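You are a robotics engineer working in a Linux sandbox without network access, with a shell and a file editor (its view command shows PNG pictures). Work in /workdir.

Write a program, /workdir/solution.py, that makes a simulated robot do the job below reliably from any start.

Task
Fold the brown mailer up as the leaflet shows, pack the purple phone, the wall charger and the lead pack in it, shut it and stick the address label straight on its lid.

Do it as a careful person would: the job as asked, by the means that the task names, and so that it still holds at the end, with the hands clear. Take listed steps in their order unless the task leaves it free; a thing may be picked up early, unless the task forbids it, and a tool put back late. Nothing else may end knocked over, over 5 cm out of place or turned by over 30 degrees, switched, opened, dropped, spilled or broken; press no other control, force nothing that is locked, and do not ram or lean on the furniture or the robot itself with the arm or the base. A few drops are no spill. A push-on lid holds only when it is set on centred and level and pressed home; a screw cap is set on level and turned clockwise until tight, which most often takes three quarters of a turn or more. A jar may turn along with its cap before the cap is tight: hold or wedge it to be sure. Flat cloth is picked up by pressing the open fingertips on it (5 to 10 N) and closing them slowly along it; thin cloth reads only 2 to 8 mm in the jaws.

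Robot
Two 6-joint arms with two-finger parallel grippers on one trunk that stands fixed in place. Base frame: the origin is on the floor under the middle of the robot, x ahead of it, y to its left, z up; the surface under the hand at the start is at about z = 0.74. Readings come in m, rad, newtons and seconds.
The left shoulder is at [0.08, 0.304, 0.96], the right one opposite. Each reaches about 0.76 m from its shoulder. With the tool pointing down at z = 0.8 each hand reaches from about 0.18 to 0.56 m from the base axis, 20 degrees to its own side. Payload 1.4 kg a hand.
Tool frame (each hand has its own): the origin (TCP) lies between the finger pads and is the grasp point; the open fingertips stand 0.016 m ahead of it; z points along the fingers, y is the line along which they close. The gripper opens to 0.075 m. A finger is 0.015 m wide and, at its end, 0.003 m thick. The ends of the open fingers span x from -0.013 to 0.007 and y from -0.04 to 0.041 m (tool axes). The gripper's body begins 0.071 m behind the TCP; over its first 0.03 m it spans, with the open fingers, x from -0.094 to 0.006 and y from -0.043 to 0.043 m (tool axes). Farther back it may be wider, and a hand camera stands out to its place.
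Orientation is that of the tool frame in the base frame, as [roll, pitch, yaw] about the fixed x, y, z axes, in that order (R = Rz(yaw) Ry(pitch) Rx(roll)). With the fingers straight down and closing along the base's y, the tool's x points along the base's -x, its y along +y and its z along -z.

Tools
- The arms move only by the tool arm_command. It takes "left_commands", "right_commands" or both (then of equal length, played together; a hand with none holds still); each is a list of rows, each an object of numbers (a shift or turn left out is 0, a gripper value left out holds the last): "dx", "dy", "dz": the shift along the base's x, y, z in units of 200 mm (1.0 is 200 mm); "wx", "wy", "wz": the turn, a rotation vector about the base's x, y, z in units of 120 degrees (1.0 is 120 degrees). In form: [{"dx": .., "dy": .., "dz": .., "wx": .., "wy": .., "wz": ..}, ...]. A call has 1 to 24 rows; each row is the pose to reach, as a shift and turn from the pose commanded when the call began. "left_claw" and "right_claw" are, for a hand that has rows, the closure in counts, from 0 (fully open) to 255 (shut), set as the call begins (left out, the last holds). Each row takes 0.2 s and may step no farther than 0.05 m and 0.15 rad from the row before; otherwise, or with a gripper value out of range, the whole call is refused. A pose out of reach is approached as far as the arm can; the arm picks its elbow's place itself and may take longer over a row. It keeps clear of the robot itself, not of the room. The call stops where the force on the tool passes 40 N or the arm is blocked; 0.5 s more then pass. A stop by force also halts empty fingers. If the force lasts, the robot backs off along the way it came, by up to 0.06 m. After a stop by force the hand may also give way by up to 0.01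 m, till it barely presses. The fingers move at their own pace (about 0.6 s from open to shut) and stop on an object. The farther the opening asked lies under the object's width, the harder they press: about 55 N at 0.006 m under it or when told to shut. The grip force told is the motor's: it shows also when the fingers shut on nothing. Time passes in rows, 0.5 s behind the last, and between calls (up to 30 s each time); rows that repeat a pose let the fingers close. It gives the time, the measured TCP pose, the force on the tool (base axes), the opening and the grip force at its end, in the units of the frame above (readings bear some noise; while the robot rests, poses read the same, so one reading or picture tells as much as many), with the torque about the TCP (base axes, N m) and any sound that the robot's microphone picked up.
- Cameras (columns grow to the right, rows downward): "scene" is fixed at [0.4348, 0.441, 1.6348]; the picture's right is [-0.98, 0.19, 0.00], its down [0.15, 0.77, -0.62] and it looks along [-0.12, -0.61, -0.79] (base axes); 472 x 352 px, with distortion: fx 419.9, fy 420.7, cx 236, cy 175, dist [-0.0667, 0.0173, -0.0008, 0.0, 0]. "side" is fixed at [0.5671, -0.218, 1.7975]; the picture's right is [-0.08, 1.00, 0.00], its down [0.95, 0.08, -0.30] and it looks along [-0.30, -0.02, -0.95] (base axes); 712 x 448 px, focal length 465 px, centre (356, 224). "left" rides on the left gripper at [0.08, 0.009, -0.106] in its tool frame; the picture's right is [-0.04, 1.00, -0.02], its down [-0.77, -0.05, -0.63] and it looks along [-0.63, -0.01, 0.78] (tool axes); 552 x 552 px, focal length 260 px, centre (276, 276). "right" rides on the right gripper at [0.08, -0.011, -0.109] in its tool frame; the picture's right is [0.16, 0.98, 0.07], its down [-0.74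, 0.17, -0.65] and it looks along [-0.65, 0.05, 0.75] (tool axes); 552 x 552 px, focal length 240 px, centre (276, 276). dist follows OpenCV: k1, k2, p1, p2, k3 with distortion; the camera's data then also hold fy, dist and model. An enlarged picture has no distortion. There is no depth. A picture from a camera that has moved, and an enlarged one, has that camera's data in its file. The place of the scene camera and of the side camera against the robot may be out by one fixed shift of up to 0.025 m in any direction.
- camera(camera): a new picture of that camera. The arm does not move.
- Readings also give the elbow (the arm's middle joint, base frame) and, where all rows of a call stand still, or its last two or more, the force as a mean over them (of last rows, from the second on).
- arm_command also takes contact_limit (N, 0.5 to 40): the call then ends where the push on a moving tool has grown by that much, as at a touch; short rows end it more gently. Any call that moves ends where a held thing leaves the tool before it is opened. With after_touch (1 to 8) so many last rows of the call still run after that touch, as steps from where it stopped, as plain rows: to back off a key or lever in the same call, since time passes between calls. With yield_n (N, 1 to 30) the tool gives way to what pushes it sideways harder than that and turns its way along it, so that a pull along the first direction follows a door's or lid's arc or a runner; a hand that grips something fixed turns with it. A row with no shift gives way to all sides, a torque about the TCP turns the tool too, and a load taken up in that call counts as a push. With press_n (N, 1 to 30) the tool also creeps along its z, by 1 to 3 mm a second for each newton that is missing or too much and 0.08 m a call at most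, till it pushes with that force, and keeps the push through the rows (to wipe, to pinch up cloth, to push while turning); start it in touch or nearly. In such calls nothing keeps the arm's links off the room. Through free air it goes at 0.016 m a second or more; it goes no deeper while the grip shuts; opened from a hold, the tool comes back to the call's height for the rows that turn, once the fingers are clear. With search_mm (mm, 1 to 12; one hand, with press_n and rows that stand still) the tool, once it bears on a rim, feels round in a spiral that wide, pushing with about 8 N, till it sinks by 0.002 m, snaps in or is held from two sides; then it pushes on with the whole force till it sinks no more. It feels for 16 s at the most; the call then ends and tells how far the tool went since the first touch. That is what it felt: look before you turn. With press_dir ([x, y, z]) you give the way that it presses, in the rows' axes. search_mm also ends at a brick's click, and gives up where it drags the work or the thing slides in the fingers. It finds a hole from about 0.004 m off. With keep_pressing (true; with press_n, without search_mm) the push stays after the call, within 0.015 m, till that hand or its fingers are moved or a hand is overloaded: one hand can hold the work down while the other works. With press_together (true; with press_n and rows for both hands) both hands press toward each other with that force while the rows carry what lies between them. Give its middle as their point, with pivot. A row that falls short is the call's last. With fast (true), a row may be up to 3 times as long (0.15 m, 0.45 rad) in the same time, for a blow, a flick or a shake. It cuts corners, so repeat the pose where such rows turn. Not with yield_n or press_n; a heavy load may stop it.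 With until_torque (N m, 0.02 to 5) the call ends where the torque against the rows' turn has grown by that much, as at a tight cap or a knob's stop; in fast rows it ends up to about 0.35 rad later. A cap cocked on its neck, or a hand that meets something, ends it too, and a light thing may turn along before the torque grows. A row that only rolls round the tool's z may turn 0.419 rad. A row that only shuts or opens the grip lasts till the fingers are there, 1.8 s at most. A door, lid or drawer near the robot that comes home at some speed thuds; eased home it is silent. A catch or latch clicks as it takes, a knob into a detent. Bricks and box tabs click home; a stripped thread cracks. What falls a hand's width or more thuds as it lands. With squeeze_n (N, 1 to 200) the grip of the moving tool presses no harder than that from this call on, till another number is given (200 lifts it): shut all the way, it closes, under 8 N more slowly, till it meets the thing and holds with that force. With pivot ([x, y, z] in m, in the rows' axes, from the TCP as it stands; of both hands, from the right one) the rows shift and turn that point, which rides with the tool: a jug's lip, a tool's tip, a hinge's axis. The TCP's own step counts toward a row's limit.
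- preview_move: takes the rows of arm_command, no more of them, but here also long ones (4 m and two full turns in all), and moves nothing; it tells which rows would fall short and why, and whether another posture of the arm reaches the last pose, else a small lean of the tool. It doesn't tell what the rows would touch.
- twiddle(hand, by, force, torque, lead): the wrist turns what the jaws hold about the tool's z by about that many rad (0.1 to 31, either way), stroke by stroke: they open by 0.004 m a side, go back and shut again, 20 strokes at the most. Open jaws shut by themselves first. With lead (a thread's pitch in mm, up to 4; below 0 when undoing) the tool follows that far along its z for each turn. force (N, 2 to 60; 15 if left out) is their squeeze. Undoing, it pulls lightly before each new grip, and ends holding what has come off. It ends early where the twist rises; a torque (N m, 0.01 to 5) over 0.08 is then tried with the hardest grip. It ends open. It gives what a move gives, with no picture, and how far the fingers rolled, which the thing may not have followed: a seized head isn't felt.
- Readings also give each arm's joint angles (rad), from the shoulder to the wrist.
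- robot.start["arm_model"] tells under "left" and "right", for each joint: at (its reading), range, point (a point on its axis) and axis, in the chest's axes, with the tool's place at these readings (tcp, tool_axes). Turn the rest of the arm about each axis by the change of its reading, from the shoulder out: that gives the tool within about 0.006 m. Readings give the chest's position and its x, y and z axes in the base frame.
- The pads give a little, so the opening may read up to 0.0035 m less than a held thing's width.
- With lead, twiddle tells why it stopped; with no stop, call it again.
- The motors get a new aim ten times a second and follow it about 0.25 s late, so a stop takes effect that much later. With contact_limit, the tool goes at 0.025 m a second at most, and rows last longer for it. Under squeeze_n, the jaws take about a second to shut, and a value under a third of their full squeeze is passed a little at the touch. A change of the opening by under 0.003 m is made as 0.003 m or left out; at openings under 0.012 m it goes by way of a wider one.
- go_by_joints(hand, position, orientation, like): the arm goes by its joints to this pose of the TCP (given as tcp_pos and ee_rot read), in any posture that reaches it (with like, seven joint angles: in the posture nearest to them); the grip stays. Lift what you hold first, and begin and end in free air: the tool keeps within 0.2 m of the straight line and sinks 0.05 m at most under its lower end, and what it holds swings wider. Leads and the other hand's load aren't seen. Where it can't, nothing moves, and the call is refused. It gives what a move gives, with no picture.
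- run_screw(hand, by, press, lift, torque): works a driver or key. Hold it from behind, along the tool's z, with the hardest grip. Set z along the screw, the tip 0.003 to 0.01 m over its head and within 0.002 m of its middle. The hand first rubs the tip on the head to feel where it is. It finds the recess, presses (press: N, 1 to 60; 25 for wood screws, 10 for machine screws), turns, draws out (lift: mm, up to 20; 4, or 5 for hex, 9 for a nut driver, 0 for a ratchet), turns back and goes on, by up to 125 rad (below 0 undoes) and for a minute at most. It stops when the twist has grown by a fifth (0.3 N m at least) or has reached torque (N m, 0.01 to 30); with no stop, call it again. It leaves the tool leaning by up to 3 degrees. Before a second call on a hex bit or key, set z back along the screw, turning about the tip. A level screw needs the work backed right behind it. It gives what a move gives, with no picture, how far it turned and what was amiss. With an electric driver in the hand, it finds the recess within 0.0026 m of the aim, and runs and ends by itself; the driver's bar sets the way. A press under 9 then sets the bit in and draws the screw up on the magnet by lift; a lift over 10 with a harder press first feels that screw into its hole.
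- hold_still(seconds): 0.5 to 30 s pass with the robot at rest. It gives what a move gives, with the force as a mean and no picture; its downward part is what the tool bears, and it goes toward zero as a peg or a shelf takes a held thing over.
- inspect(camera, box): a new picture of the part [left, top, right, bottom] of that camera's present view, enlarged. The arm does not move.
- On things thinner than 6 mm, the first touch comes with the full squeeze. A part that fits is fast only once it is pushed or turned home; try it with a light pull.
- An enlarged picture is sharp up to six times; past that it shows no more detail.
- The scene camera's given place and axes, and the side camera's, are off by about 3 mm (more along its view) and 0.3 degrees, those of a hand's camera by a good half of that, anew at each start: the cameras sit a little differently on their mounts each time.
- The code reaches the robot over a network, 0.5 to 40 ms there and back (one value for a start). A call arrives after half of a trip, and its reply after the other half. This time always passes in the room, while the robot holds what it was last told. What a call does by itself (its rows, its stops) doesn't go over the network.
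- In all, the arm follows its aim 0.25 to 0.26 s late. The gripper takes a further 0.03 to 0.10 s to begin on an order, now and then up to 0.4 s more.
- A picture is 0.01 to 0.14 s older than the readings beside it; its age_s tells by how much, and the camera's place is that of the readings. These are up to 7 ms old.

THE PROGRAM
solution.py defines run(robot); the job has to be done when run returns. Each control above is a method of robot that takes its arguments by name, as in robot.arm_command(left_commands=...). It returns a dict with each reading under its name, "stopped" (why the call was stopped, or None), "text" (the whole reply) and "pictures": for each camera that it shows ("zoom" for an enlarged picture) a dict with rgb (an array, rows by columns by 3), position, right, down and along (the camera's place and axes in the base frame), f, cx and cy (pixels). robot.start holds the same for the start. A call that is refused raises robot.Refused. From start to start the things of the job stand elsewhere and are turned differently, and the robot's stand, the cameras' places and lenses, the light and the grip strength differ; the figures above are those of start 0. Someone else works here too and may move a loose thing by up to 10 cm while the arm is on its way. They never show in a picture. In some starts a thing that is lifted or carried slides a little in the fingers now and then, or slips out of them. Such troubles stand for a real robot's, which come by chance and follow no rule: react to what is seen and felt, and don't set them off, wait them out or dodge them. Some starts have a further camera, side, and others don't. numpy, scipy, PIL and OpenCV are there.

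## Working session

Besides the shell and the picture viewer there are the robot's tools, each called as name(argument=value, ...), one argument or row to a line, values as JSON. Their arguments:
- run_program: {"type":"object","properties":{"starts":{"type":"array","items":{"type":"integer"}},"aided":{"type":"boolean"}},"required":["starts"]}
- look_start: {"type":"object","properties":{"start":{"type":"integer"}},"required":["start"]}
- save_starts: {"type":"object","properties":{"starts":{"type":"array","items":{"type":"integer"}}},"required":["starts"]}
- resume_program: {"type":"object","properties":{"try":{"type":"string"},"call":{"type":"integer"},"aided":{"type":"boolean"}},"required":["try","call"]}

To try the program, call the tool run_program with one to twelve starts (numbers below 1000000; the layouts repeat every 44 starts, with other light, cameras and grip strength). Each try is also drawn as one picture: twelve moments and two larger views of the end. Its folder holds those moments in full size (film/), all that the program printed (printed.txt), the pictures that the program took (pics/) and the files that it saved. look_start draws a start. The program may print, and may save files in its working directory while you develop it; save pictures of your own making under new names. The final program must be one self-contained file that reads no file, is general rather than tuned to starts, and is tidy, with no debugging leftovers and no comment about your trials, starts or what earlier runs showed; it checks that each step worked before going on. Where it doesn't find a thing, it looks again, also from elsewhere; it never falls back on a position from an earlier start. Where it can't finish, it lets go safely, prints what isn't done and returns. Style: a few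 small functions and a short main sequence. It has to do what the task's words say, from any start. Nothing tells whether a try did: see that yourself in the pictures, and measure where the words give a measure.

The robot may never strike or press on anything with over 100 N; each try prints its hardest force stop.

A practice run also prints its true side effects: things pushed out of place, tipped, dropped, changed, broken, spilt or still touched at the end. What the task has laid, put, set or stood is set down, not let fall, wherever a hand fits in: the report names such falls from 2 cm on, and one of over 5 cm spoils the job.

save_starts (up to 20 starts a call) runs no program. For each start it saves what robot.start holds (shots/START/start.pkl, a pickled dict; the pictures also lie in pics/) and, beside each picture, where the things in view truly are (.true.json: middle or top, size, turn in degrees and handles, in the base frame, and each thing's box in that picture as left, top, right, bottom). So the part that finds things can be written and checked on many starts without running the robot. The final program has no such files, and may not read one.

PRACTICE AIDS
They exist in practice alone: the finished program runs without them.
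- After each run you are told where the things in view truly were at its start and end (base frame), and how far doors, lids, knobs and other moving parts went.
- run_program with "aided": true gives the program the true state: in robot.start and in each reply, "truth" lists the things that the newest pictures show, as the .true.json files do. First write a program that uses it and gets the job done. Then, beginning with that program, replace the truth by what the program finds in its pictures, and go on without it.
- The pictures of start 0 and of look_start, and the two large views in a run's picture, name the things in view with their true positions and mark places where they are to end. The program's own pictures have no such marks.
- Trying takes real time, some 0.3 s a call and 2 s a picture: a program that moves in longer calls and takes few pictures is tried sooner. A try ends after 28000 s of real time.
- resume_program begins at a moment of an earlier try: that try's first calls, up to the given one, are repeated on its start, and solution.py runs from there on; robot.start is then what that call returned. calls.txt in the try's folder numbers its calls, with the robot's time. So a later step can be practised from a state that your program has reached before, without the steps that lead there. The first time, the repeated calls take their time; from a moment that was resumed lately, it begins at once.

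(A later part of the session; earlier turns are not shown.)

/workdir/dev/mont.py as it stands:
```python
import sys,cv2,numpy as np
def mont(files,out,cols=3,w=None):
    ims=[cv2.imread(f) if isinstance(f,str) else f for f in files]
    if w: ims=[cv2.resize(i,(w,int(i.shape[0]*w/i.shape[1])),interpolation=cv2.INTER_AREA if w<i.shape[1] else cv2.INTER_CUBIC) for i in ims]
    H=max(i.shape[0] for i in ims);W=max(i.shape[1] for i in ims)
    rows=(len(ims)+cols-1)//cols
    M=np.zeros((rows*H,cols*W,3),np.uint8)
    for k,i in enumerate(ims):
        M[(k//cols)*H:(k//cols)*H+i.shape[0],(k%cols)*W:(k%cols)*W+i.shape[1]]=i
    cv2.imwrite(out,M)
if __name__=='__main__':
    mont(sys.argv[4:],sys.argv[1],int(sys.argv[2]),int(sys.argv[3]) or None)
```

```bash
cd /workdir && cat src/3_cameras.py && ./show locate_blank sight_blank fit_blank calibrate && ls runs/136_start740 runs/136_start740/pics | head -60; cat runs/136_start740/printed.txt
```

```text
# ---------------------------------------------------------------- cameras

# Colours as log(red / green) + i log(blue / green): hue, its tolerance and the least saturation.
HUES = {"card": (-56, 30, 0.14), "mat": (-158, 42, 0.14), "phone": (65, 27, 0.25), "lead pack": (142, 34, 0.3)}
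CARD_TONES = np.array([0.17, 0, -0.25])


def chroma_of(tones):
    return tones[..., 0] - tones[..., 1] + 1j * (tones[..., 2] - tones[..., 1])


class View:
    """A picture, with its camera's true pose and what the arms hide of it."""

    def __init__(self, picture, pose, palette, balls):
        self.pose, self.focal = pose, picture["f"]
        self.eye = pose[:3, 3]
        self.centre = np.array([picture["cx"], picture["cy"]]) - 0.5
        self.rgb = cv2.GaussianBlur(np.float32(picture["rgb"]), (0, 0), 0.7) + 8
        self.paint(*palette)
        rows, columns = self.card.shape
        pixels = grid(np.arange(0, rows + 4, 4), np.arange(0, columns + 4, 4))[..., ::-1]
        rays = unit(np.insert(pixels - self.centre, 2, self.focal, -1))
        self.sight = np.full(rays.shape[:2], 1e4, np.float32)
        for centre, radius in zip(apply(inv(pose), balls[0]), balls[1] + 3):
            if norm(centre) > radius + 8:
                covered = rays @ centre > np.sqrt(centre @ centre - radius ** 2)
                self.sight[covered] = np.minimum(self.sight[covered], norm(centre) - radius)
        self.sight = cv2.erode(self.sight, np.ones((3, 3)), borderValue=0)

    def paint(self, tint, mat):
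        """Takes the camera's tint out of all but burnt-out pixels, and notes the mat's colour if that is known."""
        glare = np.clip((self.rgb.min(2, keepdims=True) - 235) / 20, 0, 1)
        self.tones, self.mat = (np.log(self.rgb) - np.float32(tint)) * (1 - glare) + 0.5 * glare, mat
        self.card = self.shows("card")

    def palette(self, card, mat):
        """The camera's tint and the mat's colour, from points on the card and on the mat."""
        card, mat = (np.median(sample(np.log(self.rgb), self.project(points)), 0) for points in (card, mat))
        return card - CARD_TONES, chroma_of(mat - card + CARD_TONES)

    def shows(self, kind):
        """For each pixel, how well it has this colour (0 to 1)."""
        (_, green, blue), chroma = np.moveaxis(self.tones, -1, 0), chroma_of(self.tones)
        if kind == "thing":
            return np.clip(1 - self.card - self.shows("mat"), 0, 1)
        if kind in ("white", "pale"):
            light = blue + (0.05 if kind == "white" else 0.7)
            return np.clip(np.minimum((0.2 - np.abs(chroma)) * 12, light * 6), 0, 1)
        if kind == "dark":
            return np.clip(np.minimum((0.3 - np.abs(chroma - 0.15j)) * 12, (-0.2 - green) * 6), 0, 1)
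        hue, tolerance, saturation = HUES[kind]
        if self.mat and kind == "mat":
            hue, tolerance = np.angle(self.mat, deg=True), 28
        error = np.abs(np.angle(chroma * np.exp(-1j * rad(hue)), deg=True))
        fit = np.minimum((tolerance - error) / 16, (np.abs(chroma) - saturation) * 12)
        if self.mat and kind == "lead pack":
            fit = np.minimum(fit, (np.abs(chroma - self.mat) - 0.27) * 8)
        return np.float32(np.clip(0.5 + fit, 0, 1))

    def project(self, points):
        local = (points - self.eye) @ self.pose[:3, :3]
        return self.centre + self.focal * local[..., :2] / np.maximum(local[..., 2:], 1)

    def sees(self, points):
        rays = self.eye - points
        free = sample(self.sight, self.project(points) / 4) > norm(rays, axis=-1)
        for height in (790, 850):
            share = np.clip((height - points[..., 2:]) / np.maximum(rays[..., 2:], 1), 0, 1)
            free &= (np.abs(points + share * rays)[..., :2] > BEAM[:2]).any(-1)
        return free

    def card_edges(self, points, along, across, bare, radius):
        """Looks across expected edges of card for real ones: how far off they are, and how clear.

        bare tells for each whether no other card should lie behind it.
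        """
        ticks = np.arange(-14, 15)
        steps = np.maximum(radius / 11, 0.8 * norm(points - self.eye, axis=1) / self.focal)[:, None]
        spots = points[:, None] + (ticks * steps)[..., None] * across[:, None]
        lanes = [self.project(spots + k * along[:, None]) for k in (-1.2, 0, 1.2)]
        rgb, card = (np.mean([sample(image, lane) for lane in lanes], 0) for image in (self.rgb, self.card))
        slope = norm(rgb[:, 3:-1] - rgb[:, 1:-3], axis=2)
        before, peak, after = slope[:, :-2], slope[:, 1:-1], slope[:, 2:]
        misses = (ticks[3:-3] + 0.5 * (after - before) / np.maximum(2 * peak - before - after, 1e-3)) * steps
        clear = np.clip(peak / norm(rgb[:, 3:-3] + 10, axis=2) * 12 - 0.4, 0, 1) * (peak >= np.maximum(before, after))
        free = self.sees(spots)
        clear *= card[:, :-6] * (1 - card[:, 6:] * bare[:, None]) * free[:, :-6] * free[:, 6:]
        clear *= np.clip(1 - (misses / np.maximum(radius, 2 * steps)) ** 2 / 1.5, 0, 1)
        best = np.arange(len(points)), clear.argmax(1)
        return misses[best], clear[best]


def told_pose(picture):
    axes = Rotation.from_matrix(np.transpose([picture[key] for key in ("right", "down", "along")]))
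    return frame(axes.as_matrix(), np.array(picture["position"]) * 1e3)


class Cameras:
    """Takes pictures and puts right what the cameras' data are out by."""

    def __init__(self, rig):
        self.rig = rig
        self.first = rig.robot.start["pictures"]
        self.carriers = {arm.name: arm for arm in rig.arms}
        self.fixed = [name for name in self.first if name not in self.carriers]
        self.trusted = list(self.first)
        self.palettes = {name: (np.zeros(3), None) for name in self.first}
        self.fixes = {name: np.eye(4) for name in self.first}
        self.seats = {name: told_pose(picture) for name, picture in self.first.items()}
        for name, arm in self.carriers.items():
            self.seats[name] = inv(arm.tcp @ TIP) @ self.seats[name]

    def pose(self, name):
        carrier = self.carriers[name].pose if name in self.carriers else np.eye(4)
        return carrier @ self.seats[name] @ self.fixes[name]

    def look(self, name, points=None):
        """A new view, enlarged on the given points."""
        first = self.first[name]
        size = np.array(first["rgb"].shape[1::-1])
        low, high = 0 * size, size
        if points is not None:
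            local = apply(inv(self.pose(name)), points)
            pixels = (first["cx"], first["cy"]) + first["f"] * local[:, :2] / np.maximum(local[:, 2:], 1)
            low = np.clip(pixels.min(0) - 16, 0, size - 40)
            high = np.clip(pixels.max(0) + 16, low + 40, size)
        picture = self.rig.robot.inspect(camera=name, box=[int(v) for v in (*low, *high)])["pictures"]["zoom"]
        if name in self.carriers:
            self.carriers[name].locate(told_pose(picture) @ inv(TIP @ self.seats[name]))
        balls = [np.concatenate(parts) for parts in zip(*(arm.balls(arm.q, arm.gap) for arm in self.rig.arms))]
        return View(picture, self.pose(name), self.palettes[name], balls)

    def views(self, points, afar=False):
        """New views from all cameras, or only from the fixed ones; these are enlarged on the points."""
        return [self.look(name, points if name in self.fixed else None)
                for name in self.trusted if name in self.fixed or not afar]


def locate_blank(bench):
    for stance in STANCES:
        score, pose = max((find_blank(view, bench.table) for view in bench.overview(**stance)), key=lambda f: f[0])
        if score > 1.1:
            return pose
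    raise Trouble("the flat mailer was not found")

def sight_blank(cameras, name, blank):
    """Where a camera is against the blank, or None; its colours are balanced on the card."""
    view = cameras.look(name, apply(blank, BLANK) if name in cameras.fixed else None)
    card, mat = (points[view.sees(points)] for points in (apply(blank, BLANK), apply(blank, ROUND_BLANK)))
    if min(len(card), len(mat)) < 100:
        return None
    view.paint(view.palette(card, mat)[0], None)
    seen = fit_blank(view, blank)
    if seen is not None:
        cameras.palettes[name] = view.palette(*(apply(seen @ inv(blank), points) for points in (card, mat)))
        return inv(seen) @ view.pose

def fit_blank(view, pose):
    """The flat blank's exact pose as one view has it, or None."""
    blank = Mailer(pose)
    for radii in ((45, 30, 18, 10), (5, 3), (2,), (2,)):
        count, share = blank.fit([view], radii, (40, 40, 20, 4, 4, 8), 0.001, outline=True)
    return blank.pose if count > 90 and share > 0.55 else None

def calibrate(cameras, sightings, blank):
    """Fits the arms' errors to sightings of the blank; returns the blank's pose and each sighting's misfit."""
    def placed(errors):
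        return shift(*errors[-4:-1] * 100) @ blank @ turn(UP, errors[-1] * 30)

    def misfits(errors):
        for arm, own in zip(cameras.rig.arms, errors[:-4].reshape(2, -1) * ARM_ERRORS):
            arm.offsets = own[:6]
            arm.mount = shift(*arm.points[0]) @ nudge(np.r_[own[6:10], own[10] - 0.012, 0]) @ shift(*-arm.points[0])
            cameras.fixes[arm.name] = nudge(own[11:])
        truly = placed(errors)
        return np.array([offset(arm.forward(links) @ cameras.seats[arm.name] @ cameras.fixes[arm.name], truly @ eye)
                         for arm, links, eye in sightings]) * np.repeat([1, 300], 3)

    errors = np.zeros(2 * len(ARM_ERRORS) + 4)
    for loss in ("linear", "soft_l1"):
        errors = least_squares(lambda e: np.r_[misfits(e).ravel(), 0.35 * e], errors, loss=loss, max_nfev=25).x
    return placed(errors), norm(misfits(errors), axis=1)

runs/136_start740:
calls.txt
film
film.png
pics
printed.txt
solution.py

runs/136_start740/pics:
000_left.json
000_left.png
000_right.json
000_right.png
000_scene.json
000_scene.png
000_side.json
000_side.png
004_zoom.json
004_zoom.png
005_zoom.json
005_zoom.png
006_zoom.json
006_zoom.png
007_zoom.json
007_zoom.png
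008_zoom.json
008_zoom.png
009_zoom.json
009_zoom.png
010_zoom.json
010_zoom.png
011_zoom.json
011_zoom.png
014_zoom.json
014_zoom.png
016_zoom.json
016_zoom.png
019_zoom.json
019_zoom.png
021_zoom.json
021_zoom.png
024_zoom.json
024_zoom.png
026_zoom.json
026_zoom.png
029_zoom.json
029_zoom.png
031_zoom.json
031_zoom.png
034_zoom.json
034_zoom.png
038_zoom.json
038_zoom.png
041_zoom.json
041_zoom.png
043_zoom.json
043_zoom.png
046_zoom.json
046_zoom.png
048_zoom.json
Trouble: the arms could not be calibrated
Trouble: the arms could not be calibrated
Trouble: the arms could not be calibrated
Trouble: the arms could not be calibrated
Trouble: the arms could not be calibrated
Trouble: the arms could not be calibrated
Not done: finding the things, folding the mailer, packing it, shutting it, sticking the label on
```

```bash
cd /workdir && cat dev/harness.py; cat src/93_main.py; ls runs/134_start2104 | head -30; head -40 runs/134_start2104/printed.txt | cut -c1-220
```

```text
# dev harness: logging against the truth, state saving for resumes
import sys,os,re,pickle,glob,time,copy,traceback
import numpy as np,sol
from sol import *
np.set_printoptions(precision=1,suppress=True,linewidth=220)
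TN={'front':'front wall','back':'back wall','lid':'lid','tuck':'tuck flap','wing':'%s lid wing','outer':'%s outer wall','top':'%s wall top','inner':'%s inner wall','front_ear':'%s front ear','back_ear':'%s back ear'}
AB={'front':'F','back':'B','lid':'L','tuck':'T','wing':'w','outer':'o','top':'t','inner':'i','front_ear':'fe','back_ear':'be'}
NAMES=[None]+['brown mailer '+TN[p].replace('%s','right' if s>0 else 'left') for p,s in PARTS[1:]]
SHORT=[None]+[('' if p in SPINE else 'r' if s>0 else 'l')+AB[p] for p,s in PARTS[1:]]
class G:sights=[];peek=();cheat=True;calls=0;pics=0;truth={};stamp={};shown=np.zeros(len(PARTS));W=np.zeros(3);t=0;key=None;bench=None;verbose=True;looks=[];states={}
def tpose(n='brown mailer'):
    t=G.truth.get(n);return None if t is None else shift(*np.array(t['centre'])*1e3+G.W)@turn(UP,t['yaw'])
def tangles():return np.array([0]+[G.truth.get(n,{}).get('now',0) for n in NAMES[1:]],float)
def fmt(v):return ' '.join(f'{x:.0f}' for x in v)
def tstate():
    a=tangles();m=G.truth.get('brown mailer')
    if not m:return ''
    o=f"[{fmt(tpose()[:2,3])} {m['yaw']:.0f}"+(f" t{m['tilt']}" if m.get('tilt',0)>1 else '')+'] '
    for i in range(1,len(a)):
        if abs(a[i]-G.shown[i])>2.5:o+=f'{SHORT[i]}={a[i]:.0f} ';G.shown[i]=a[i]
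    return o
def where():
    f=[f for f in traceback.extract_stack() if f.filename.endswith("sol.py") and f.lineno>STEP0 and hasattr(sol,f.name)];return '.'.join(x.name[:9] for x in f[-2:-1])+(f"/{f[-1].name[:10]}{f[-1].lineno-getattr(getattr(sol,f[-1].name,None),'__code__',tpose.__code__).co_firstlineno}" if f else '')
STEP0=sol.locate_blank.__code__.co_firstlineno
def key(r):return (r['t'],*r['left_tcp_pos'],*r['right_tcp_pos'])
class Robot:
    def __init__(s,r):s.r=r;s.start=r.start;s.Refused=r.Refused;s.note(r.start)
    def note(s,r):
        for t in r.get('truth',[]):
            o=G.truth.get(t['name'])
            if o and 'mailer' not in t['name'] and norm(np.subtract(o['centre'],t['centre']))>(.0015 if 'label' in t['name'] else .006) and not re.search('carry|label|rake',where()):print('MOVED',G.calls,t['name'],fmt(np.subtract(t['centre'],o['centre'])*1e3)) if 'label' in t['name'] else print(f"#{G.calls} moved",t['name'],fmt(np.array(t['centre'])*1e3+G.W))
        for t in r.get('truth',[]):G.truth[t['name']]=t;G.stamp[t['name']]=G.calls
        if 't' in r:G.t=r['t'];G.key=key(r);G.moved=G.calls
    def __getattr__(s,k):
        def f(**o):
            G.calls+=1;r=getattr(s.r,k)(**o);s.note(r)
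            for p in r.get('pictures',{}).values():p['n']=G.pics;G.pics+=1
            if k not in('inspect','camera'):
                for l in r['text'].split('\n'):
                    if not re.match(r'(stops so far|t:|left_|right_|chest|(left|right) joints allow)',l):print('  !',re.sub(r'.*arm can: ','reach: ',l)[:130])
            return r
        return f
def wrap(owner,name):
    def deco(g):
        f=getattr(owner,name);setattr(owner,name,lambda *a,**k:g(f,*a,**k))
    return deco
@wrap(View,'__init__')
def _(f,self,picture,pose,tint,balls):
    f(self,picture,pose,tint,balls);self.args=({k:v for k,v in picture.items() if k!='rgb'},pose,tint,balls)
def peek(b):
    # dev only: an extra picture to refresh the truth
    if G.peek and b.box and any(p in where() for p in G.peek):b.cameras.look(b.cameras.fixed[-1],b.box.points())
@wrap(Rig,'play')
def _(f,self,paths,*a,**k):
    arms=list(paths)
    try:f(self,paths,*a,**k)
    finally:
        if self.mat is not None and 'label' not in where():
            for x,p in paths.items():
                m=min((self.fixtures.query(c)[0]-r).min() for q,_ in p for c,r in[x.balls(q,x.gap)])
                if m<8:print(f'NEAR {G.calls} {where()} {m:.0f}')
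        peek(self);old=G.__dict__.get('line');s=tstate();free=any(x.name=='swing' for x in traceback.extract_stack());G.line=s.split(']')[0]+'] '
        if G.verbose and self.box and not(free and s==old):
            print(f"#{G.calls} {where()}{' go' if free else ''} {s[len(old):] if old and s.startswith(old) else s}"+''.join(f"|{a.name[0]} g{a.gap:.0f}/{a.squeeze:.0f} f{fmt(self.box.pose[:3,:3].T@a.force)} p{fmt(apply(inv(self.box.pose if tpose() is None else tpose()),a.pose[:3,3]))}" for a in arms).replace('-0 ','0 '))
def keep(kind,views,**o):
    G.looks.append(dict(kind=kind,views=[v.args for v in views],truth=copy.deepcopy(G.truth),fresh={n for n,c in G.stamp.items() if c>G.calls-len(views)},W=G.W,call=G.calls,where=where(),**o));pickle.dump(G.looks,open('looks.pkl','wb'))
def boxerr(box,fresh):
    if 'brown mailer' not in G.truth:return f'[{fmt(box.pose[:2,3])} {yaw(box.pose):.0f}] {fmt(box.angles[1:])}'
    T=tpose();e=box.angles-tangles()
    return (f"e{fmt(box.pose[:2,3]-T[:2,3])} {(yaw(box.pose)-yaw(T)+180)%360-180:.0f} " if 'brown mailer' in fresh else '')+' '.join(f'{SHORT[i]}{e[i]:+.0f}' for i in range(1,len(e)) if abs(e[i])>4 and NAMES[i] in fresh)
if hasattr(Mailer,'track'):
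  @wrap(Mailer,'track')
  def _(f,self,views,*a):
    keep('track',views,box=(self.pose,self.angles.copy()),args=a);t=time.process_time();r=f(self,views,*a)
    print(f"#{G.calls} {where()} LOOK{len(G.looks)-1} {tstate()}: {boxerr(self,G.looks[-1]['fresh'])} q{r:.2f} ~"+' '.join(f'{SHORT[i]}{self.angles[i]:.0f}' for i in range(1,len(PARTS)) if NAMES[i] not in G.looks[-1]['fresh'] and abs(self.angles[i]-G.shown[i])>4),end='')
    fresh=G.looks[-1]['fresh']
    if G.cheat and 'brown mailer' in fresh:
        T=shift(*tpose()[:2,3],a[0])@turn(UP,yaw(tpose()));A=np.where([n in fresh for n in NAMES],tangles(),self.angles)
        if apart(T,self.pose)>8 or r<.3:self.pose=T;r=1;print(' CHEAT',end='')
        self.angles=np.where(np.abs(A-self.angles)>5,A,self.angles)
    print();return r
@wrap(Bench,'overview')
def _(f,self,**k):
    v=f(self,**k);keep('overview',v,table=self.table,box=self.box and (self.box.pose,self.box.angles));return v
ITN={'phone':('purple phone',90),'lead pack':('lead pack',0),'charger':('wall charger',0),'label':('address label',0)}
def iterr(n,P):
    T=tpose(ITN[n][0])
    return fmt([*P[:2,3],yaw(P)]) if T is None else 'e'+fmt([*apply(inv(P),T[:3,3])[:2],(yaw(P)-yaw(T)-ITN[n][1]+90)%180-90])
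@wrap(sol,'find_item')
def _(f,views,name,*a):
    s,P=f(views,name,*a);keep('item',views,name=name,pose=P);print(f"#{G.calls} ITEM{len(G.looks)-1} {name[:5]} {s:.2f} {iterr(name,P)}");return s,P
@wrap(sol,"find_label")
def _(f,views,*a):
    s,P=f(views,*a);keep('label',views,pose=P);print(f"#{G.calls} LABEL{len(G.looks)-1} {s:.2f} {iterr('label',P)}");return s,P
@wrap(sol,'calibrate')
def _(f,cameras,sightings,blank):
    B,e=f(cameras,sightings,blank);G.W=np.zeros(3);T=tpose()
    if T is not None:G.W=B[:3,3]+(0,0,.8)-T[:3,3]
    print('cal',len(e),f'{np.median(e):.1f} {e.max():.1f} W',G.W);return B,e
def save(bench,name):
    r=bench.robot;bench.robot=None;G.states[G.key]=(name,G.moved,G.W,copy.deepcopy(G.truth),pickle.dumps(bench));bench.robot=r;pickle.dump(G.states,open('state.pkl','wb'))
def load(data,robot):
    b=pickle.loads(data);b.robot=robot
    return b
def begin(robot):
    sys.stdout=open('log.txt','w',buffering=1);now=robot.start;robot=Robot(robot)
    if now['t']==0:
        if re.search(r'start2\d\d\d?$',os.getcwd()):now['pictures'].pop('side',0)
        b=Bench(robot)
        for p in b.cameras.first.values():p['rgb']=np.zeros(p['rgb'].shape[:2]+(0,))
        return b
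    st=re.search(r'start(\d+)',os.getcwd()).group(1);far=lambda k:np.abs(np.subtract(k,key(now)))@[1,*[300]*6];best=9e9
    for f in sorted(glob.glob(f'/workdir/runs/*_start{st}/looks.pkl')+glob.glob(f'/workdir/runs/*_start{st}/new'))[::-1]:
        f=os.path.dirname(f)+'/state.pkl'
        if not os.path.exists(f):continue
        d=pickle.load(open(f,'rb'));k=min(d,key=far);best=min(best,far(k))
        if far(k)<4:
            name,G.calls,G.W,tr,data=d[k];G.moved=G.calls;G.truth={**tr,**G.truth};print('resumed',f.split('/')[-2],name,G.calls,round(far(k),2));b=load(data,robot);b.take(now);return b
    raise SystemExit(f'NO STATE {best}')
PREP='calibrate_on_blank;map_room;find_items;plan_spots'
ALL='PREP;bring_blank;raise_front_wall;raise_back_wall;fold_left_side;fold_right_side;pack;fold_wings;fold_tuck;tuck_in;press_lid;stick_label'
def steps(robot,text):
    text=text.replace('ALL',ALL).replace('PREP',PREP);b=begin(robot);open('new','w')
    try:
        for s in text.split(';'):
            s=s.strip();name,*args=s.split(' ',1);t=time.time()
            eval(f"{name}(b,{''.join(args)})",vars(sol),dict(b=b));save(b,s);print(f'== #{G.moved} {s} t{G.t:.0f} {tstate()}')
    except Trouble as e:print('TROUBLE',G.moved,e);save(b,'trouble')
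    except Exception:print(traceback.format_exc()[-700:])
def views_of(run,look):
    fs=sorted((f for f in glob.glob(f'/workdir/runs/{run}/pics/*.png') if '/000_' not in f),key=lambda f:int(os.path.basename(f).split('_')[0]))
    return [View(dict(p,rgb=cv2.imread(fs[p['n']])[:,:,::-1]),*a) for p,*a in look['views']]
def looks_of(run):return pickle.load(open(f'/workdir/runs/{run}/looks.pkl','rb'))
def load(data,robot):
    b=pickle.loads(data);b.robot=robot
    for k,v in dict(labelled=False).items():b.__dict__.setdefault(k,v)
    for a in b.arms:a.__dict__.setdefault('source',None)
    return b
def verdict():
    if 'brown mailer' not in G.truth:return
    B=inv(tpose());o=[]
    for n in('purple phone','lead pack','wall charger','address label'):
        if n in G.truth:P=B@tpose(n);o.append(f"{n.split()[-1][:5]} {fmt([*P[:3,3],yaw(P)])}"+(f" t{G.truth[n]['tilt']}" if G.truth[n].get('tilt',0)>3 else ''))
    print('END',f't{G.t:.0f}',' | '.join(o),'|',fmt(tangles()[1:]))
def JOBS(b,first=0,last=9):
    # the real main sequence, with a saved state after each step
    def logged(f):
        def g(b):
            try:f(b)
            except (Trouble,b.robot.Refused):print('TROUBLE in',f.__name__,G.moved,end=' ');save(b,'trouble');raise
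            save(b,f.__name__);print(f'== #{G.moved} {f.__name__} t{G.t:.0f} {tstate()}')
        return g
    for name,fs in list(JOB.items())[first:last]:
        if not achieve(b,tuple(map(logged,fs))):print('GAVE UP',name);break
    verdict()
sol.JOBS=JOBS
_load=load
def load(data,robot):
    b=_load(data,robot)
    if b.box:b.box.__dict__.setdefault('latched',b.__dict__.get('latched',[]))
    return b
@wrap(sol,'calibrate')
def _(f,cameras,sightings,blank):
    r=cameras.rig.robot;cameras.rig.robot=None
    pickle.dump((cameras,sightings,blank,G.__dict__.get('sights')),open(f'cal{G.calls}.pkl','wb'));cameras.rig.robot=r;G.sights=[]
    return f(cameras,sightings,blank)
@wrap(sol,'fit_blank')
def _(f,view,pose):
    P=f(view,pose);G.sights.append((view.args,pose,P,[(a.q,a.aim,a.wanted) for a in G.bench.arms] if G.bench else None));return P
@wrap(sol,'locate_blank')
def _(f,b):
    G.bench=b;return f(b)
def EXP(b,name):
    exec(open(f'/workdir/dev/{name}.py').read(),{**globals(),**vars(sol),'bench':b,'G':G})
sol.EXP=EXP
def wall(side):
    a=tangles();o,t,i=(a[part(p,side)] for p in('outer','top','inner'));P=apply(fold('inner',o,t,i),(219.4,0,MID))
    return f"o{o:.1f} t{t:.1f} i{i:.1f} tab {P[0]:.1f} {P[2]:.1f} fe{a[part('front_ear',side)]:.1f} be{a[part('back_ear',side)]:.1f}"
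_views_of=views_of
def views_of(run,look):
    # older runs saved a bare tint
    look=dict(look,views=[(p,P,t if isinstance(t,tuple) else(t,None),b) for p,P,t,b in look['views']]);V=_views_of(run,look)
    for v in V:
        if v.mat is None:m=v.shows('mat')>.5;z=chroma_of(v.tones[m]);z=z[abs(z)>.25];v.mat=np.median(z.real)+1j*np.median(z.imag) if len(z)>99 else None
    return V
_load2=load
def load(data,robot):
    b=_load2(data,robot);C=b.cameras
    if not hasattr(C,'palettes'):C.palettes={n:(t,None) for n,t in C.tints.items()}
    return b
_begin=begin
def begin(robot):
    # /workdir/dev/force = "run statename": borrow that state for a resume in mid-step
    f='/workdir/dev/force'
    if not os.path.exists(f) or robot.start['t']==0:return _begin(robot)
    run,name=open(f).read().split(None,1);sys.stdout=open('log.txt','w',buffering=1);now=robot.start;robot=Robot(robot)
    _,G.calls,G.W,tr,data=[v for v in pickle.load(open(f'/workdir/runs/{run}/state.pkl','rb')).values() if v[0]==name.strip()][-1]
    G.moved=G.calls;G.truth={**tr,**G.truth};b=load(data,robot);old=[a.q for a in b.arms];b.take(now)
    for a,q in zip(b.arms,old):
        if np.abs(a.q-q).max()>.05:a.wanted=a.aim=a.q;a.push=NO_PUSH;b.restate(a,a.tcp)
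    return b
# ---------------------------------------------------------------- the job

JOB = {"finding the things": (calibrate_on_blank, map_room, find_items, plan_spots),
       "folding the mailer": (raise_front_wall, raise_back_wall, fold_left_side, fold_right_side),
       "packing it": (pack,),
       "shutting it": (reopen_lid, fold_wings, fold_tuck, tuck_in, press_lid),
       "sticking the label on": (stick_label,)}


def put_back(bench, arm):
    """Returns what a hand carries to where it was taken from."""
    if arm.source is not None:
        source, arm.source = arm.source, None
        bench.go(arm, HOVER @ source)
        bench.move({arm: [source]}, speed=40)
    arm.load = NO_LOAD


def let_go(bench):
    """Gets both hands empty and clear, as far as that can be done; one that holds the mailer goes last."""
    arms = sorted(bench.arms, key=lambda arm: 0.45 < arm.gap < 3)
    for arm, action in product(arms, (put_back, Bench.release, Bench.stand_by)):
        try:
            action(bench, arm)
        except (Trouble, bench.robot.Refused) as trouble:
            print(f"While letting go: {trouble}")


def take_stock(bench):
    """Sees anew how things stand; a side wall that was let go has sprung half open."""
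    if not bench.spots:
        return
    if bench.box.angle("front") < 45:
        bench.box.pose = locate_blank(bench)
    bench.measure()
    for side in (1, -1):
        if side not in bench.box.latched and bench.box.angle("back_ear", side) > 45:
            bench.measure(side, outer=(90, 50, 50, 0), top=(90, 50, 30, 0), inner=(90, 55, 10, 0))
    find_items(bench)


def achieve(bench, steps):
    """Runs steps, which skip what is done already, and begins them again after a trouble."""
    for attempt in range(6):
        try:
            for step in (take_stock,) * (attempt > 0) + steps:
                step(bench)
            return True
        except (Trouble, bench.robot.Refused) as trouble:
            print(f"Trouble: {trouble}")
            let_go(bench)
    return False


def run(robot):
    bench, undone = Bench(robot), list(JOB)
    while undone and achieve(bench, JOB[undone[0]]):
        undone.pop(0)
    print("Not done: " + ", ".join(undone) if undone else "Done.")
cal45.pkl
cal96.pkl
calls.txt
film
film.png
log.txt
looks.pkl
new
pics
printed.txt
solution.py
state.pkl
```

```bash
cd /workdir && cp solution.py old/solution_136.py && head -30 runs/134_start2104/log.txt | cut -c1-200; head -70 runs/136_start740/calls.txt | cut -c1-140; cat pics.sh
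```

```text
cal 16 1.6 11.9 W [0.9 2.5 6.9]
TROUBLE in calibrate_on_blank 45 Trouble: the arms could not be calibrated
cal 17 1.1 19.7 W [1.2 6.6 3.3]
== #96 calibrate_on_blank t192 [340 70 -93] 
#98 achieve/map_room2 go [340 70 -93] |l g20/0 f0 0 0 p-178 -61 248
#107 LABEL6 0.88 e-1 -10 2
== #104 map_room t202 [340 70 -93] 
#110 ITEM8 phone 0.56 e-3 -2 3
#110 ITEM9 lead  0.73 e2 -6 2
#110 ITEM10 charg 0.64 e-13 -3 6
== #104 find_items t202 [340 70 -93] 
== #104 plan_spots t202 [340 70 -93] 
#115 ITEM11 phone 0.51 e-3 -4 -0
#116 relocate/carry8 |l g75/0 f0 0 0 p-222 -20 4
#117 relocate/carry11 |l g48/13 f0 0 0 p-222 -18 4
#118 relocate/carry13 |l g48/17 f0 -1 3 p-222 -17 35
#120 relocate/carry17 |l g48/16 f0 0 -1 p-267 34 2
#121 relocate/carry19 |l g62/0 f0 0 0 p-267 37 1
#122 relocate/carry20 |l g62/0 f0 0 -1 p-267 38 39
#127 ITEM12 charg 0.64 e-12 -5 -0
#128 relocate/carry8 |l g75/0 f0 0 0 p-143 201 2
#129 relocate/carry11 |l g45/0 f0 -1 0 p-140 206 2
#130 relocate/carry11 [340 69 -93] |l g34/15 f0 0 1 p-142 204 2
#131 relocate/carry13 |l g34/15 f0 -1 1 p-141 207 37
#133 relocate/carry17 |l g34/15 f1 0 -2 p340 -55 -0
#134 relocate/carry19 |l g48/0 f2 1 -3 p341 -54 1
#135 relocate/carry20 |l g48/0 f0 0 0 p346 -52 40
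#141 ITEM14 phone 0.55 e5 -1 0
#141 ITEM15 lead  0.74 e3 -5 2
#141 ITEM16 charg 0.88 e11 7 1
1 2.8 s arm_command
2 6.0 s arm_command
3 6.0 s inspect
4 6.1 s inspect
5 6.2 s inspect
6 6.3 s inspect
7 7.7 s inspect
8 7.9 s inspect
9 8.1 s inspect
10 8.2 s inspect
11 14.3 s arm_command
12 14.4 s inspect
13 17.9 s arm_command
14 18.0 s inspect
15 22.8 s arm_command
16 22.8 s inspect
17 26.8 s arm_command
18 26.9 s inspect
19 31.4 s arm_command
20 31.4 s inspect
21 35.6 s arm_command
22 35.7 s inspect
23 39.9 s arm_command
24 39.9 s inspect
25 43.7 s arm_command
26 43.7 s inspect
27 47.9 s arm_command
28 47.9 s inspect
29 52.3 s arm_command
30 57.9 s arm_command
31 57.9 s inspect
32 63.1 s arm_command
33 63.2 s inspect
34 67.5 s arm_command
35 67.6 s inspect
36 70.9 s arm_command
37 71.0 s inspect
38 74.0 s arm_command
39 74.0 s inspect
40 77.8 s arm_command
41 77.8 s inspect
42 81.5 s arm_command
43 81.6 s inspect
44 86.4 s arm_command
45 86.5 s inspect
46 90.5 s arm_command
47 90.5 s inspect
48 95.1 s arm_command
49 98.3 s arm_command
50 99.4 s arm_command
51 100.2 s arm_command
52 102.0 s arm_command
53 102.7 s arm_command
54 103.8 s arm_command
55 104.6 s arm_command
56 106.4 s arm_command
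57 106.4 s inspect
58 106.5 s inspect
59 106.6 s inspect
60 106.7 s inspect
61 108.2 s inspect
62 108.4 s inspect
63 108.7 s inspect
64 108.8 s inspect
65 115.5 s arm_command
66 115.5 s inspect
67 120.1 s arm_command
68 120.2 s inspect
69 124.2 s arm_command
70 124.2 s inspect
#!/bin/bash
# usage: pics.sh cols width [sed range] [run dir]
d=${4:-$(ls -d /workdir/runs/* | tail -1)}
python3 /workdir/dev/mont.py /tmp/m.png $1 $2 $(ls $d/pics/*.png | grep -v /000_ | sed -n "${3:-1,\$p}")
```

View /workdir/runs/136_start740/film.png

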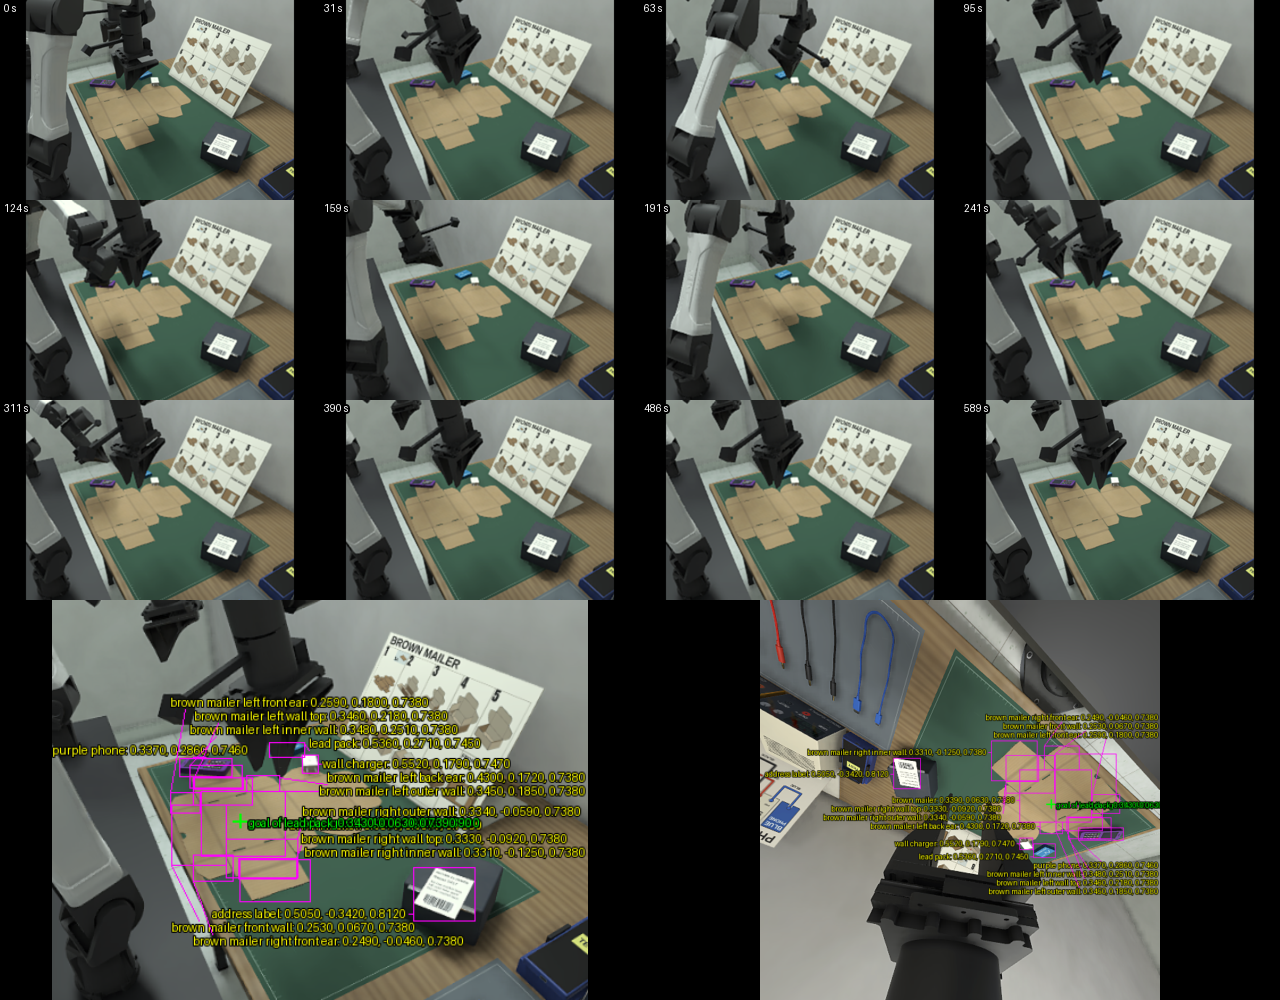

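```bash
cd /workdir && ./do "calibrate_on_blank" && ./pics.sh 6 250 9,26p runs/136_start740; cat dev/mont.py; ls dev
```

```text
import sys,cv2,numpy as np
def mont(files,out,cols=3,w=None):
    ims=[cv2.imread(f) if isinstance(f,str) else f for f in files]
    if w: ims=[cv2.resize(i,(w,int(i.shape[0]*w/i.shape[1])),interpolation=cv2.INTER_AREA if w<i.shape[1] else cv2.INTER_CUBIC) for i in ims]
    H=max(i.shape[0] for i in ims);W=max(i.shape[1] for i in ims)
    rows=(len(ims)+cols-1)//cols
    M=np.zeros((rows*H,cols*W,3),np.uint8)
    for k,i in enumerate(ims):
        M[(k//cols)*H:(k//cols)*H+i.shape[0],(k%cols)*W:(k%cols)*W+i.shape[1]]=i
    cv2.imwrite(out,M)
if __name__=='__main__':
    mont(sys.argv[4:],sys.argv[1],int(sys.argv[2]),int(sys.argv[3]) or None)
__pycache__
ang.py
clear.py
clr.py
core.py
dbg.py
dry.py
dry2.py
ed.py
ends.py
evaltrack.py
fake.py
far.py
feet.pkl
flatfit.py
harness.py
itemeval.py
kin.py
lab.py
lab2.py
labbudget.py
labfit.py
labsee.py
labslip.py
lay2.py
layouts.py
mailer.py
main1.py
maps.py
mats.pkl
matview.py
mont.py
moved.py
optsweep.py
ov.py
pics.py
precal.pkl
precal.py
reach.py
retrack.py
rolls.py
scene.py
see.py
seel.py
shape.py
shotsurvey.py
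slips.py
sol.py
spotdiff.py
spotmargins.py
spots.py
st.py
steps.py
steps_063.py
swingcheck.py
util.py
white.py
x1.py
x2.py
x3.py
xr.py
```

run_program(
  starts=[740,637],
  aided=true,
)

```text
start 740: the program ran to its end; ended at 93 s after 48 calls; force stops 0; side effects: none; picture: runs/137_start740/film.png
truly, at the start (base frame, m): brown mailer middle [0.339, 0.063, 0.738], turned -93.0 degrees; purple phone middle [0.337, 0.286, 0.746], turned 51.0 degrees; brown mailer inside top [0.343, 0.063, 0.739], turned -93.0 degrees; wall charger middle [0.552, 0.179, 0.747], turned -111.0 degrees; lead pack middle [0.536, 0.271, 0.745], turned -167.0 degrees; address label middle [0.505, -0.342, 0.812], turned -60.0 degrees; brown mailer right wall top middle [0.333, -0.092, 0.738], turned to -0.0 degrees (shut 90.0, open 0.0); brown mailer right outer wall middle [0.334, -0.059, 0.738], turned to -0.0 degrees (shut 90.0, open 0.0); brown mailer left inner wall middle [0.348, 0.251, 0.738], turned to -0.0 degrees (shut 90.0, open 0.0); brown mailer right inner wall middle [0.331, -0.125, 0.738], turned to -0.0 degrees (shut 90.0, open 0.0); brown mailer left wall top middle [0.346, 0.218, 0.738], turned to -0.0 degrees (shut 90.0, open 0.0); brown mailer right front ear middle [0.249, -0.046, 0.738], turned to -0.0 degrees (shut 90.0, open 0.0); brown mailer left outer wall middle [0.345, 0.185, 0.738], turned to 0.0 degrees (shut 90.0, open 0.0); brown mailer left back ear middle [0.43, 0.172, 0.738], turned to 0.0 degrees (shut 90.0, open 0.0); brown mailer right back ear middle [0.42, -0.054, 0.738], turned to -0.0 degrees (shut 90.0, open 0.0); brown mailer left front ear middle [0.259, 0.18, 0.738], turned to -0.0 degrees (shut 90.0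, open 0.0)
truly, at the end (base frame, m): brown mailer middle [0.339, 0.063, 0.738], turned -93.0 degrees; purple phone middle [0.337, 0.286, 0.746], turned 51.0 degrees; brown mailer inside top [0.343, 0.063, 0.739], turned -93.0 degrees; wall charger middle [0.552, 0.179, 0.747], turned -111.0 degrees; lead pack middle [0.536, 0.271, 0.745], turned -167.0 degrees; address label middle [0.505, -0.342, 0.812], turned -60.0 degrees; brown mailer left inner wall middle [0.348, 0.251, 0.738], turned to -0.0 degrees (shut 90.0, open 0.0); brown mailer left wall top middle [0.346, 0.218, 0.738], turned to -0.0 degrees (shut 90.0, open 0.0); brown mailer left front ear middle [0.259, 0.18, 0.738], turned to -0.0 degrees (shut 90.0, open 0.0); brown mailer left outer wall middle [0.345, 0.185, 0.738], turned to 0.0 degrees (shut 90.0, open 0.0); brown mailer right inner wall middle [0.331, -0.125, 0.738], turned to -0.0 degrees (shut 90.0, open 0.0); brown mailer left back ear middle [0.43, 0.172, 0.738], turned to 0.0 degrees (shut 90.0, open 0.0); brown mailer right wall top middle [0.333, -0.092, 0.738], turned to -0.0 degrees (shut 90.0, open 0.0); brown mailer front wall middle [0.253, 0.067, 0.738], turned to 0.0 degrees (shut 90.0, open 0.0); brown mailer right outer wall middle [0.334, -0.059, 0.738], turned to -0.0 degrees (shut 90.0, open 0.0); brown mailer right front ear middle [0.249, -0.046, 0.738], turned to -0.0 degrees (shut 90.0, open 0.0)
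truly, parts that move: brown mailer right wall top turns from 90 (shut) to 0 (open) degrees: -0 at the start, -0 to -0 on the way, -0 at the end; brown mailer right outer wall turns from 90 (shut) to 0 (open) degrees: -0 at the start, -0 to -0 on the way, -0 at the end; brown mailer left inner wall turns from 90 (shut) to 0 (open) degrees: -0 at the start, -0 to -0 on the way, -0 at the end; brown mailer right inner wall turns from 90 (shut) to 0 (open) degrees: -0 at the start, -0 to -0 on the way, -0 at the end; brown mailer left wall top turns from 90 (shut) to 0 (open) degrees: -0 at the start, -0 to -0 on the way, -0 at the end; brown mailer right front ear turns from 90 (shut) to 0 (open) degrees: -0 at the start, -0 to -0 on the way, -0 at the end; brown mailer left outer wall turns from 90 (shut) to 0 (open) degrees: 0 at the start, 0 to 0 on the way, 0 at the end; brown mailer left back ear turns from 90 (shut) to 0 (open) degrees: 0 at the start, 0 to 0 on the way, 0 at the end

start 637: the program ran to its end; ended at 94 s after 48 calls; force stops 0; side effects: none; picture: runs/137_start637/film.png
truly, at the start (base frame, m): brown mailer middle [0.3, 0.0, 0.749], turned -57.0 degrees; purple phone middle [0.22, 0.259, 0.756], turned -78.0 degrees; brown mailer inside top [0.303, 0.003, 0.75], turned -57.0 degrees; wall charger middle [0.346, 0.237, 0.756], turned -103.0 degrees; lead pack middle [0.432, 0.189, 0.758], turned -127.0 degrees; address label middle [0.418, -0.315, 0.823], turned -73.0 degrees; brown mailer left lid wing middle [0.389, 0.184, 0.749], turned to 0.0 degrees (shut 90.0, open 0.0); brown mailer front wall middle [0.227, -0.047, 0.749], turned to 0.0 degrees (shut 90.0, open 0.0); brown mailer left back ear middle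 [0.31, 0.142, 0.749], turned to 0.0 degrees (shut 90.0, open 0.0); brown mailer right front ear middle [0.29, -0.141, 0.749], turned to -0.0 degrees (shut 90.0, open 0.0); brown mailer right outer wall middle [0.366, -0.102, 0.749], turned to -0.0 degrees (shut 90.0, open 0.0); brown mailer right wall top middle [0.384, -0.13, 0.749], turned to -0.0 degrees (shut 90.0, open 0.0); brown mailer lid middle [0.445, 0.094, 0.749], turned to -0.0 degrees (shut 90.0, open 0.0); brown mailer back wall middle [0.373, 0.048, 0.749], turned to -0.0 degrees (shut 90.0, open 0.0); brown mailer left outer wall middle [0.234, 0.103, 0.749], turned to 0.0 degrees (shut 90.0, open 0.0); brown mailer left wall top middle [0.216, 0.131, 0.749], turned to -0.0 degrees (shut 90.0, open 0.0)
truly, at the end (base frame, m): brown mailer middle [0.3, 0.0, 0.749], turned -57.0 degrees; purple phone middle [0.22, 0.259, 0.756], turned -78.0 degrees; brown mailer inside top [0.303, 0.003, 0.75], turned -57.0 degrees; wall charger middle [0.346, 0.237, 0.756], turned -103.0 degrees; lead pack middle [0.432, 0.189, 0.758], turned -127.0 degrees; address label middle [0.418, -0.315, 0.823], turned -73.0 degrees; label feeder middle [0.457, -0.304, 0.786], turned -73.0 degrees; brown mailer right front ear middle [0.29, -0.141, 0.749], turned to -0.0 degrees (shut 90.0, open 0.0); brown mailer left back ear middle [0.31, 0.142, 0.749], turned to 0.0 degrees (shut 90.0, open 0.0); brown mailer left lid wing middle [0.389, 0.184, 0.749], turned to 0.0 degrees (shut 90.0, open 0.0); brown mailer left inner wall middle [0.198, 0.158, 0.749], turned to -0.0 degrees (shut 90.0, open 0.0); brown mailer right inner wall middle [0.402, -0.157, 0.749], turned to -0.0 degrees (shut 90.0, open 0.0); brown mailer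 left wall top middle [0.216, 0.131, 0.749], turned to -0.0 degrees (shut 90.0, open 0.0); brown mailer right wall top middle [0.384, -0.13, 0.749], turned to -0.0 degrees (shut 90.0, open 0.0); brown mailer left outer wall middle [0.234, 0.103, 0.749], turned to 0.0 degrees (shut 90.0, open 0.0); brown mailer right outer wall middle [0.366, -0.102, 0.749], turned to -0.0 degrees (shut 90.0, open 0.0)
truly, parts that move: brown mailer left lid wing turns from 90 (shut) to 0 (open) degrees: 0 at the start, 0 to 0 on the way, 0 at the end; brown mailer front wall turns from 90 (shut) to 0 (open) degrees: 0 at the start, 0 to 0 on the way, 0 at the end; brown mailer left back ear turns from 90 (shut) to 0 (open) degrees: 0 at the start, 0 to 0 on the way, 0 at the end; brown mailer right front ear turns from 90 (shut) to 0 (open) degrees: -0 at the start, -0 to -0 on the way, -0 at the end; brown mailer right outer wall turns from 90 (shut) to 0 (open) degrees: -0 at the start, -0 to -0 on the way, -0 at the end; brown mailer right wall top turns from 90 (shut) to 0 (open) degrees: -0 at the start, -0 to -0 on the way, -0 at the end; brown mailer lid turns from 90 (shut) to 0 (open) degrees: -0 at the start, -0 to -0 on the way, -0 at the end; brown mailer back wall turns from 90 (shut) to 0 (open) degrees: -0 at the start, -0 to -0 on the way, -0 at the end
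```

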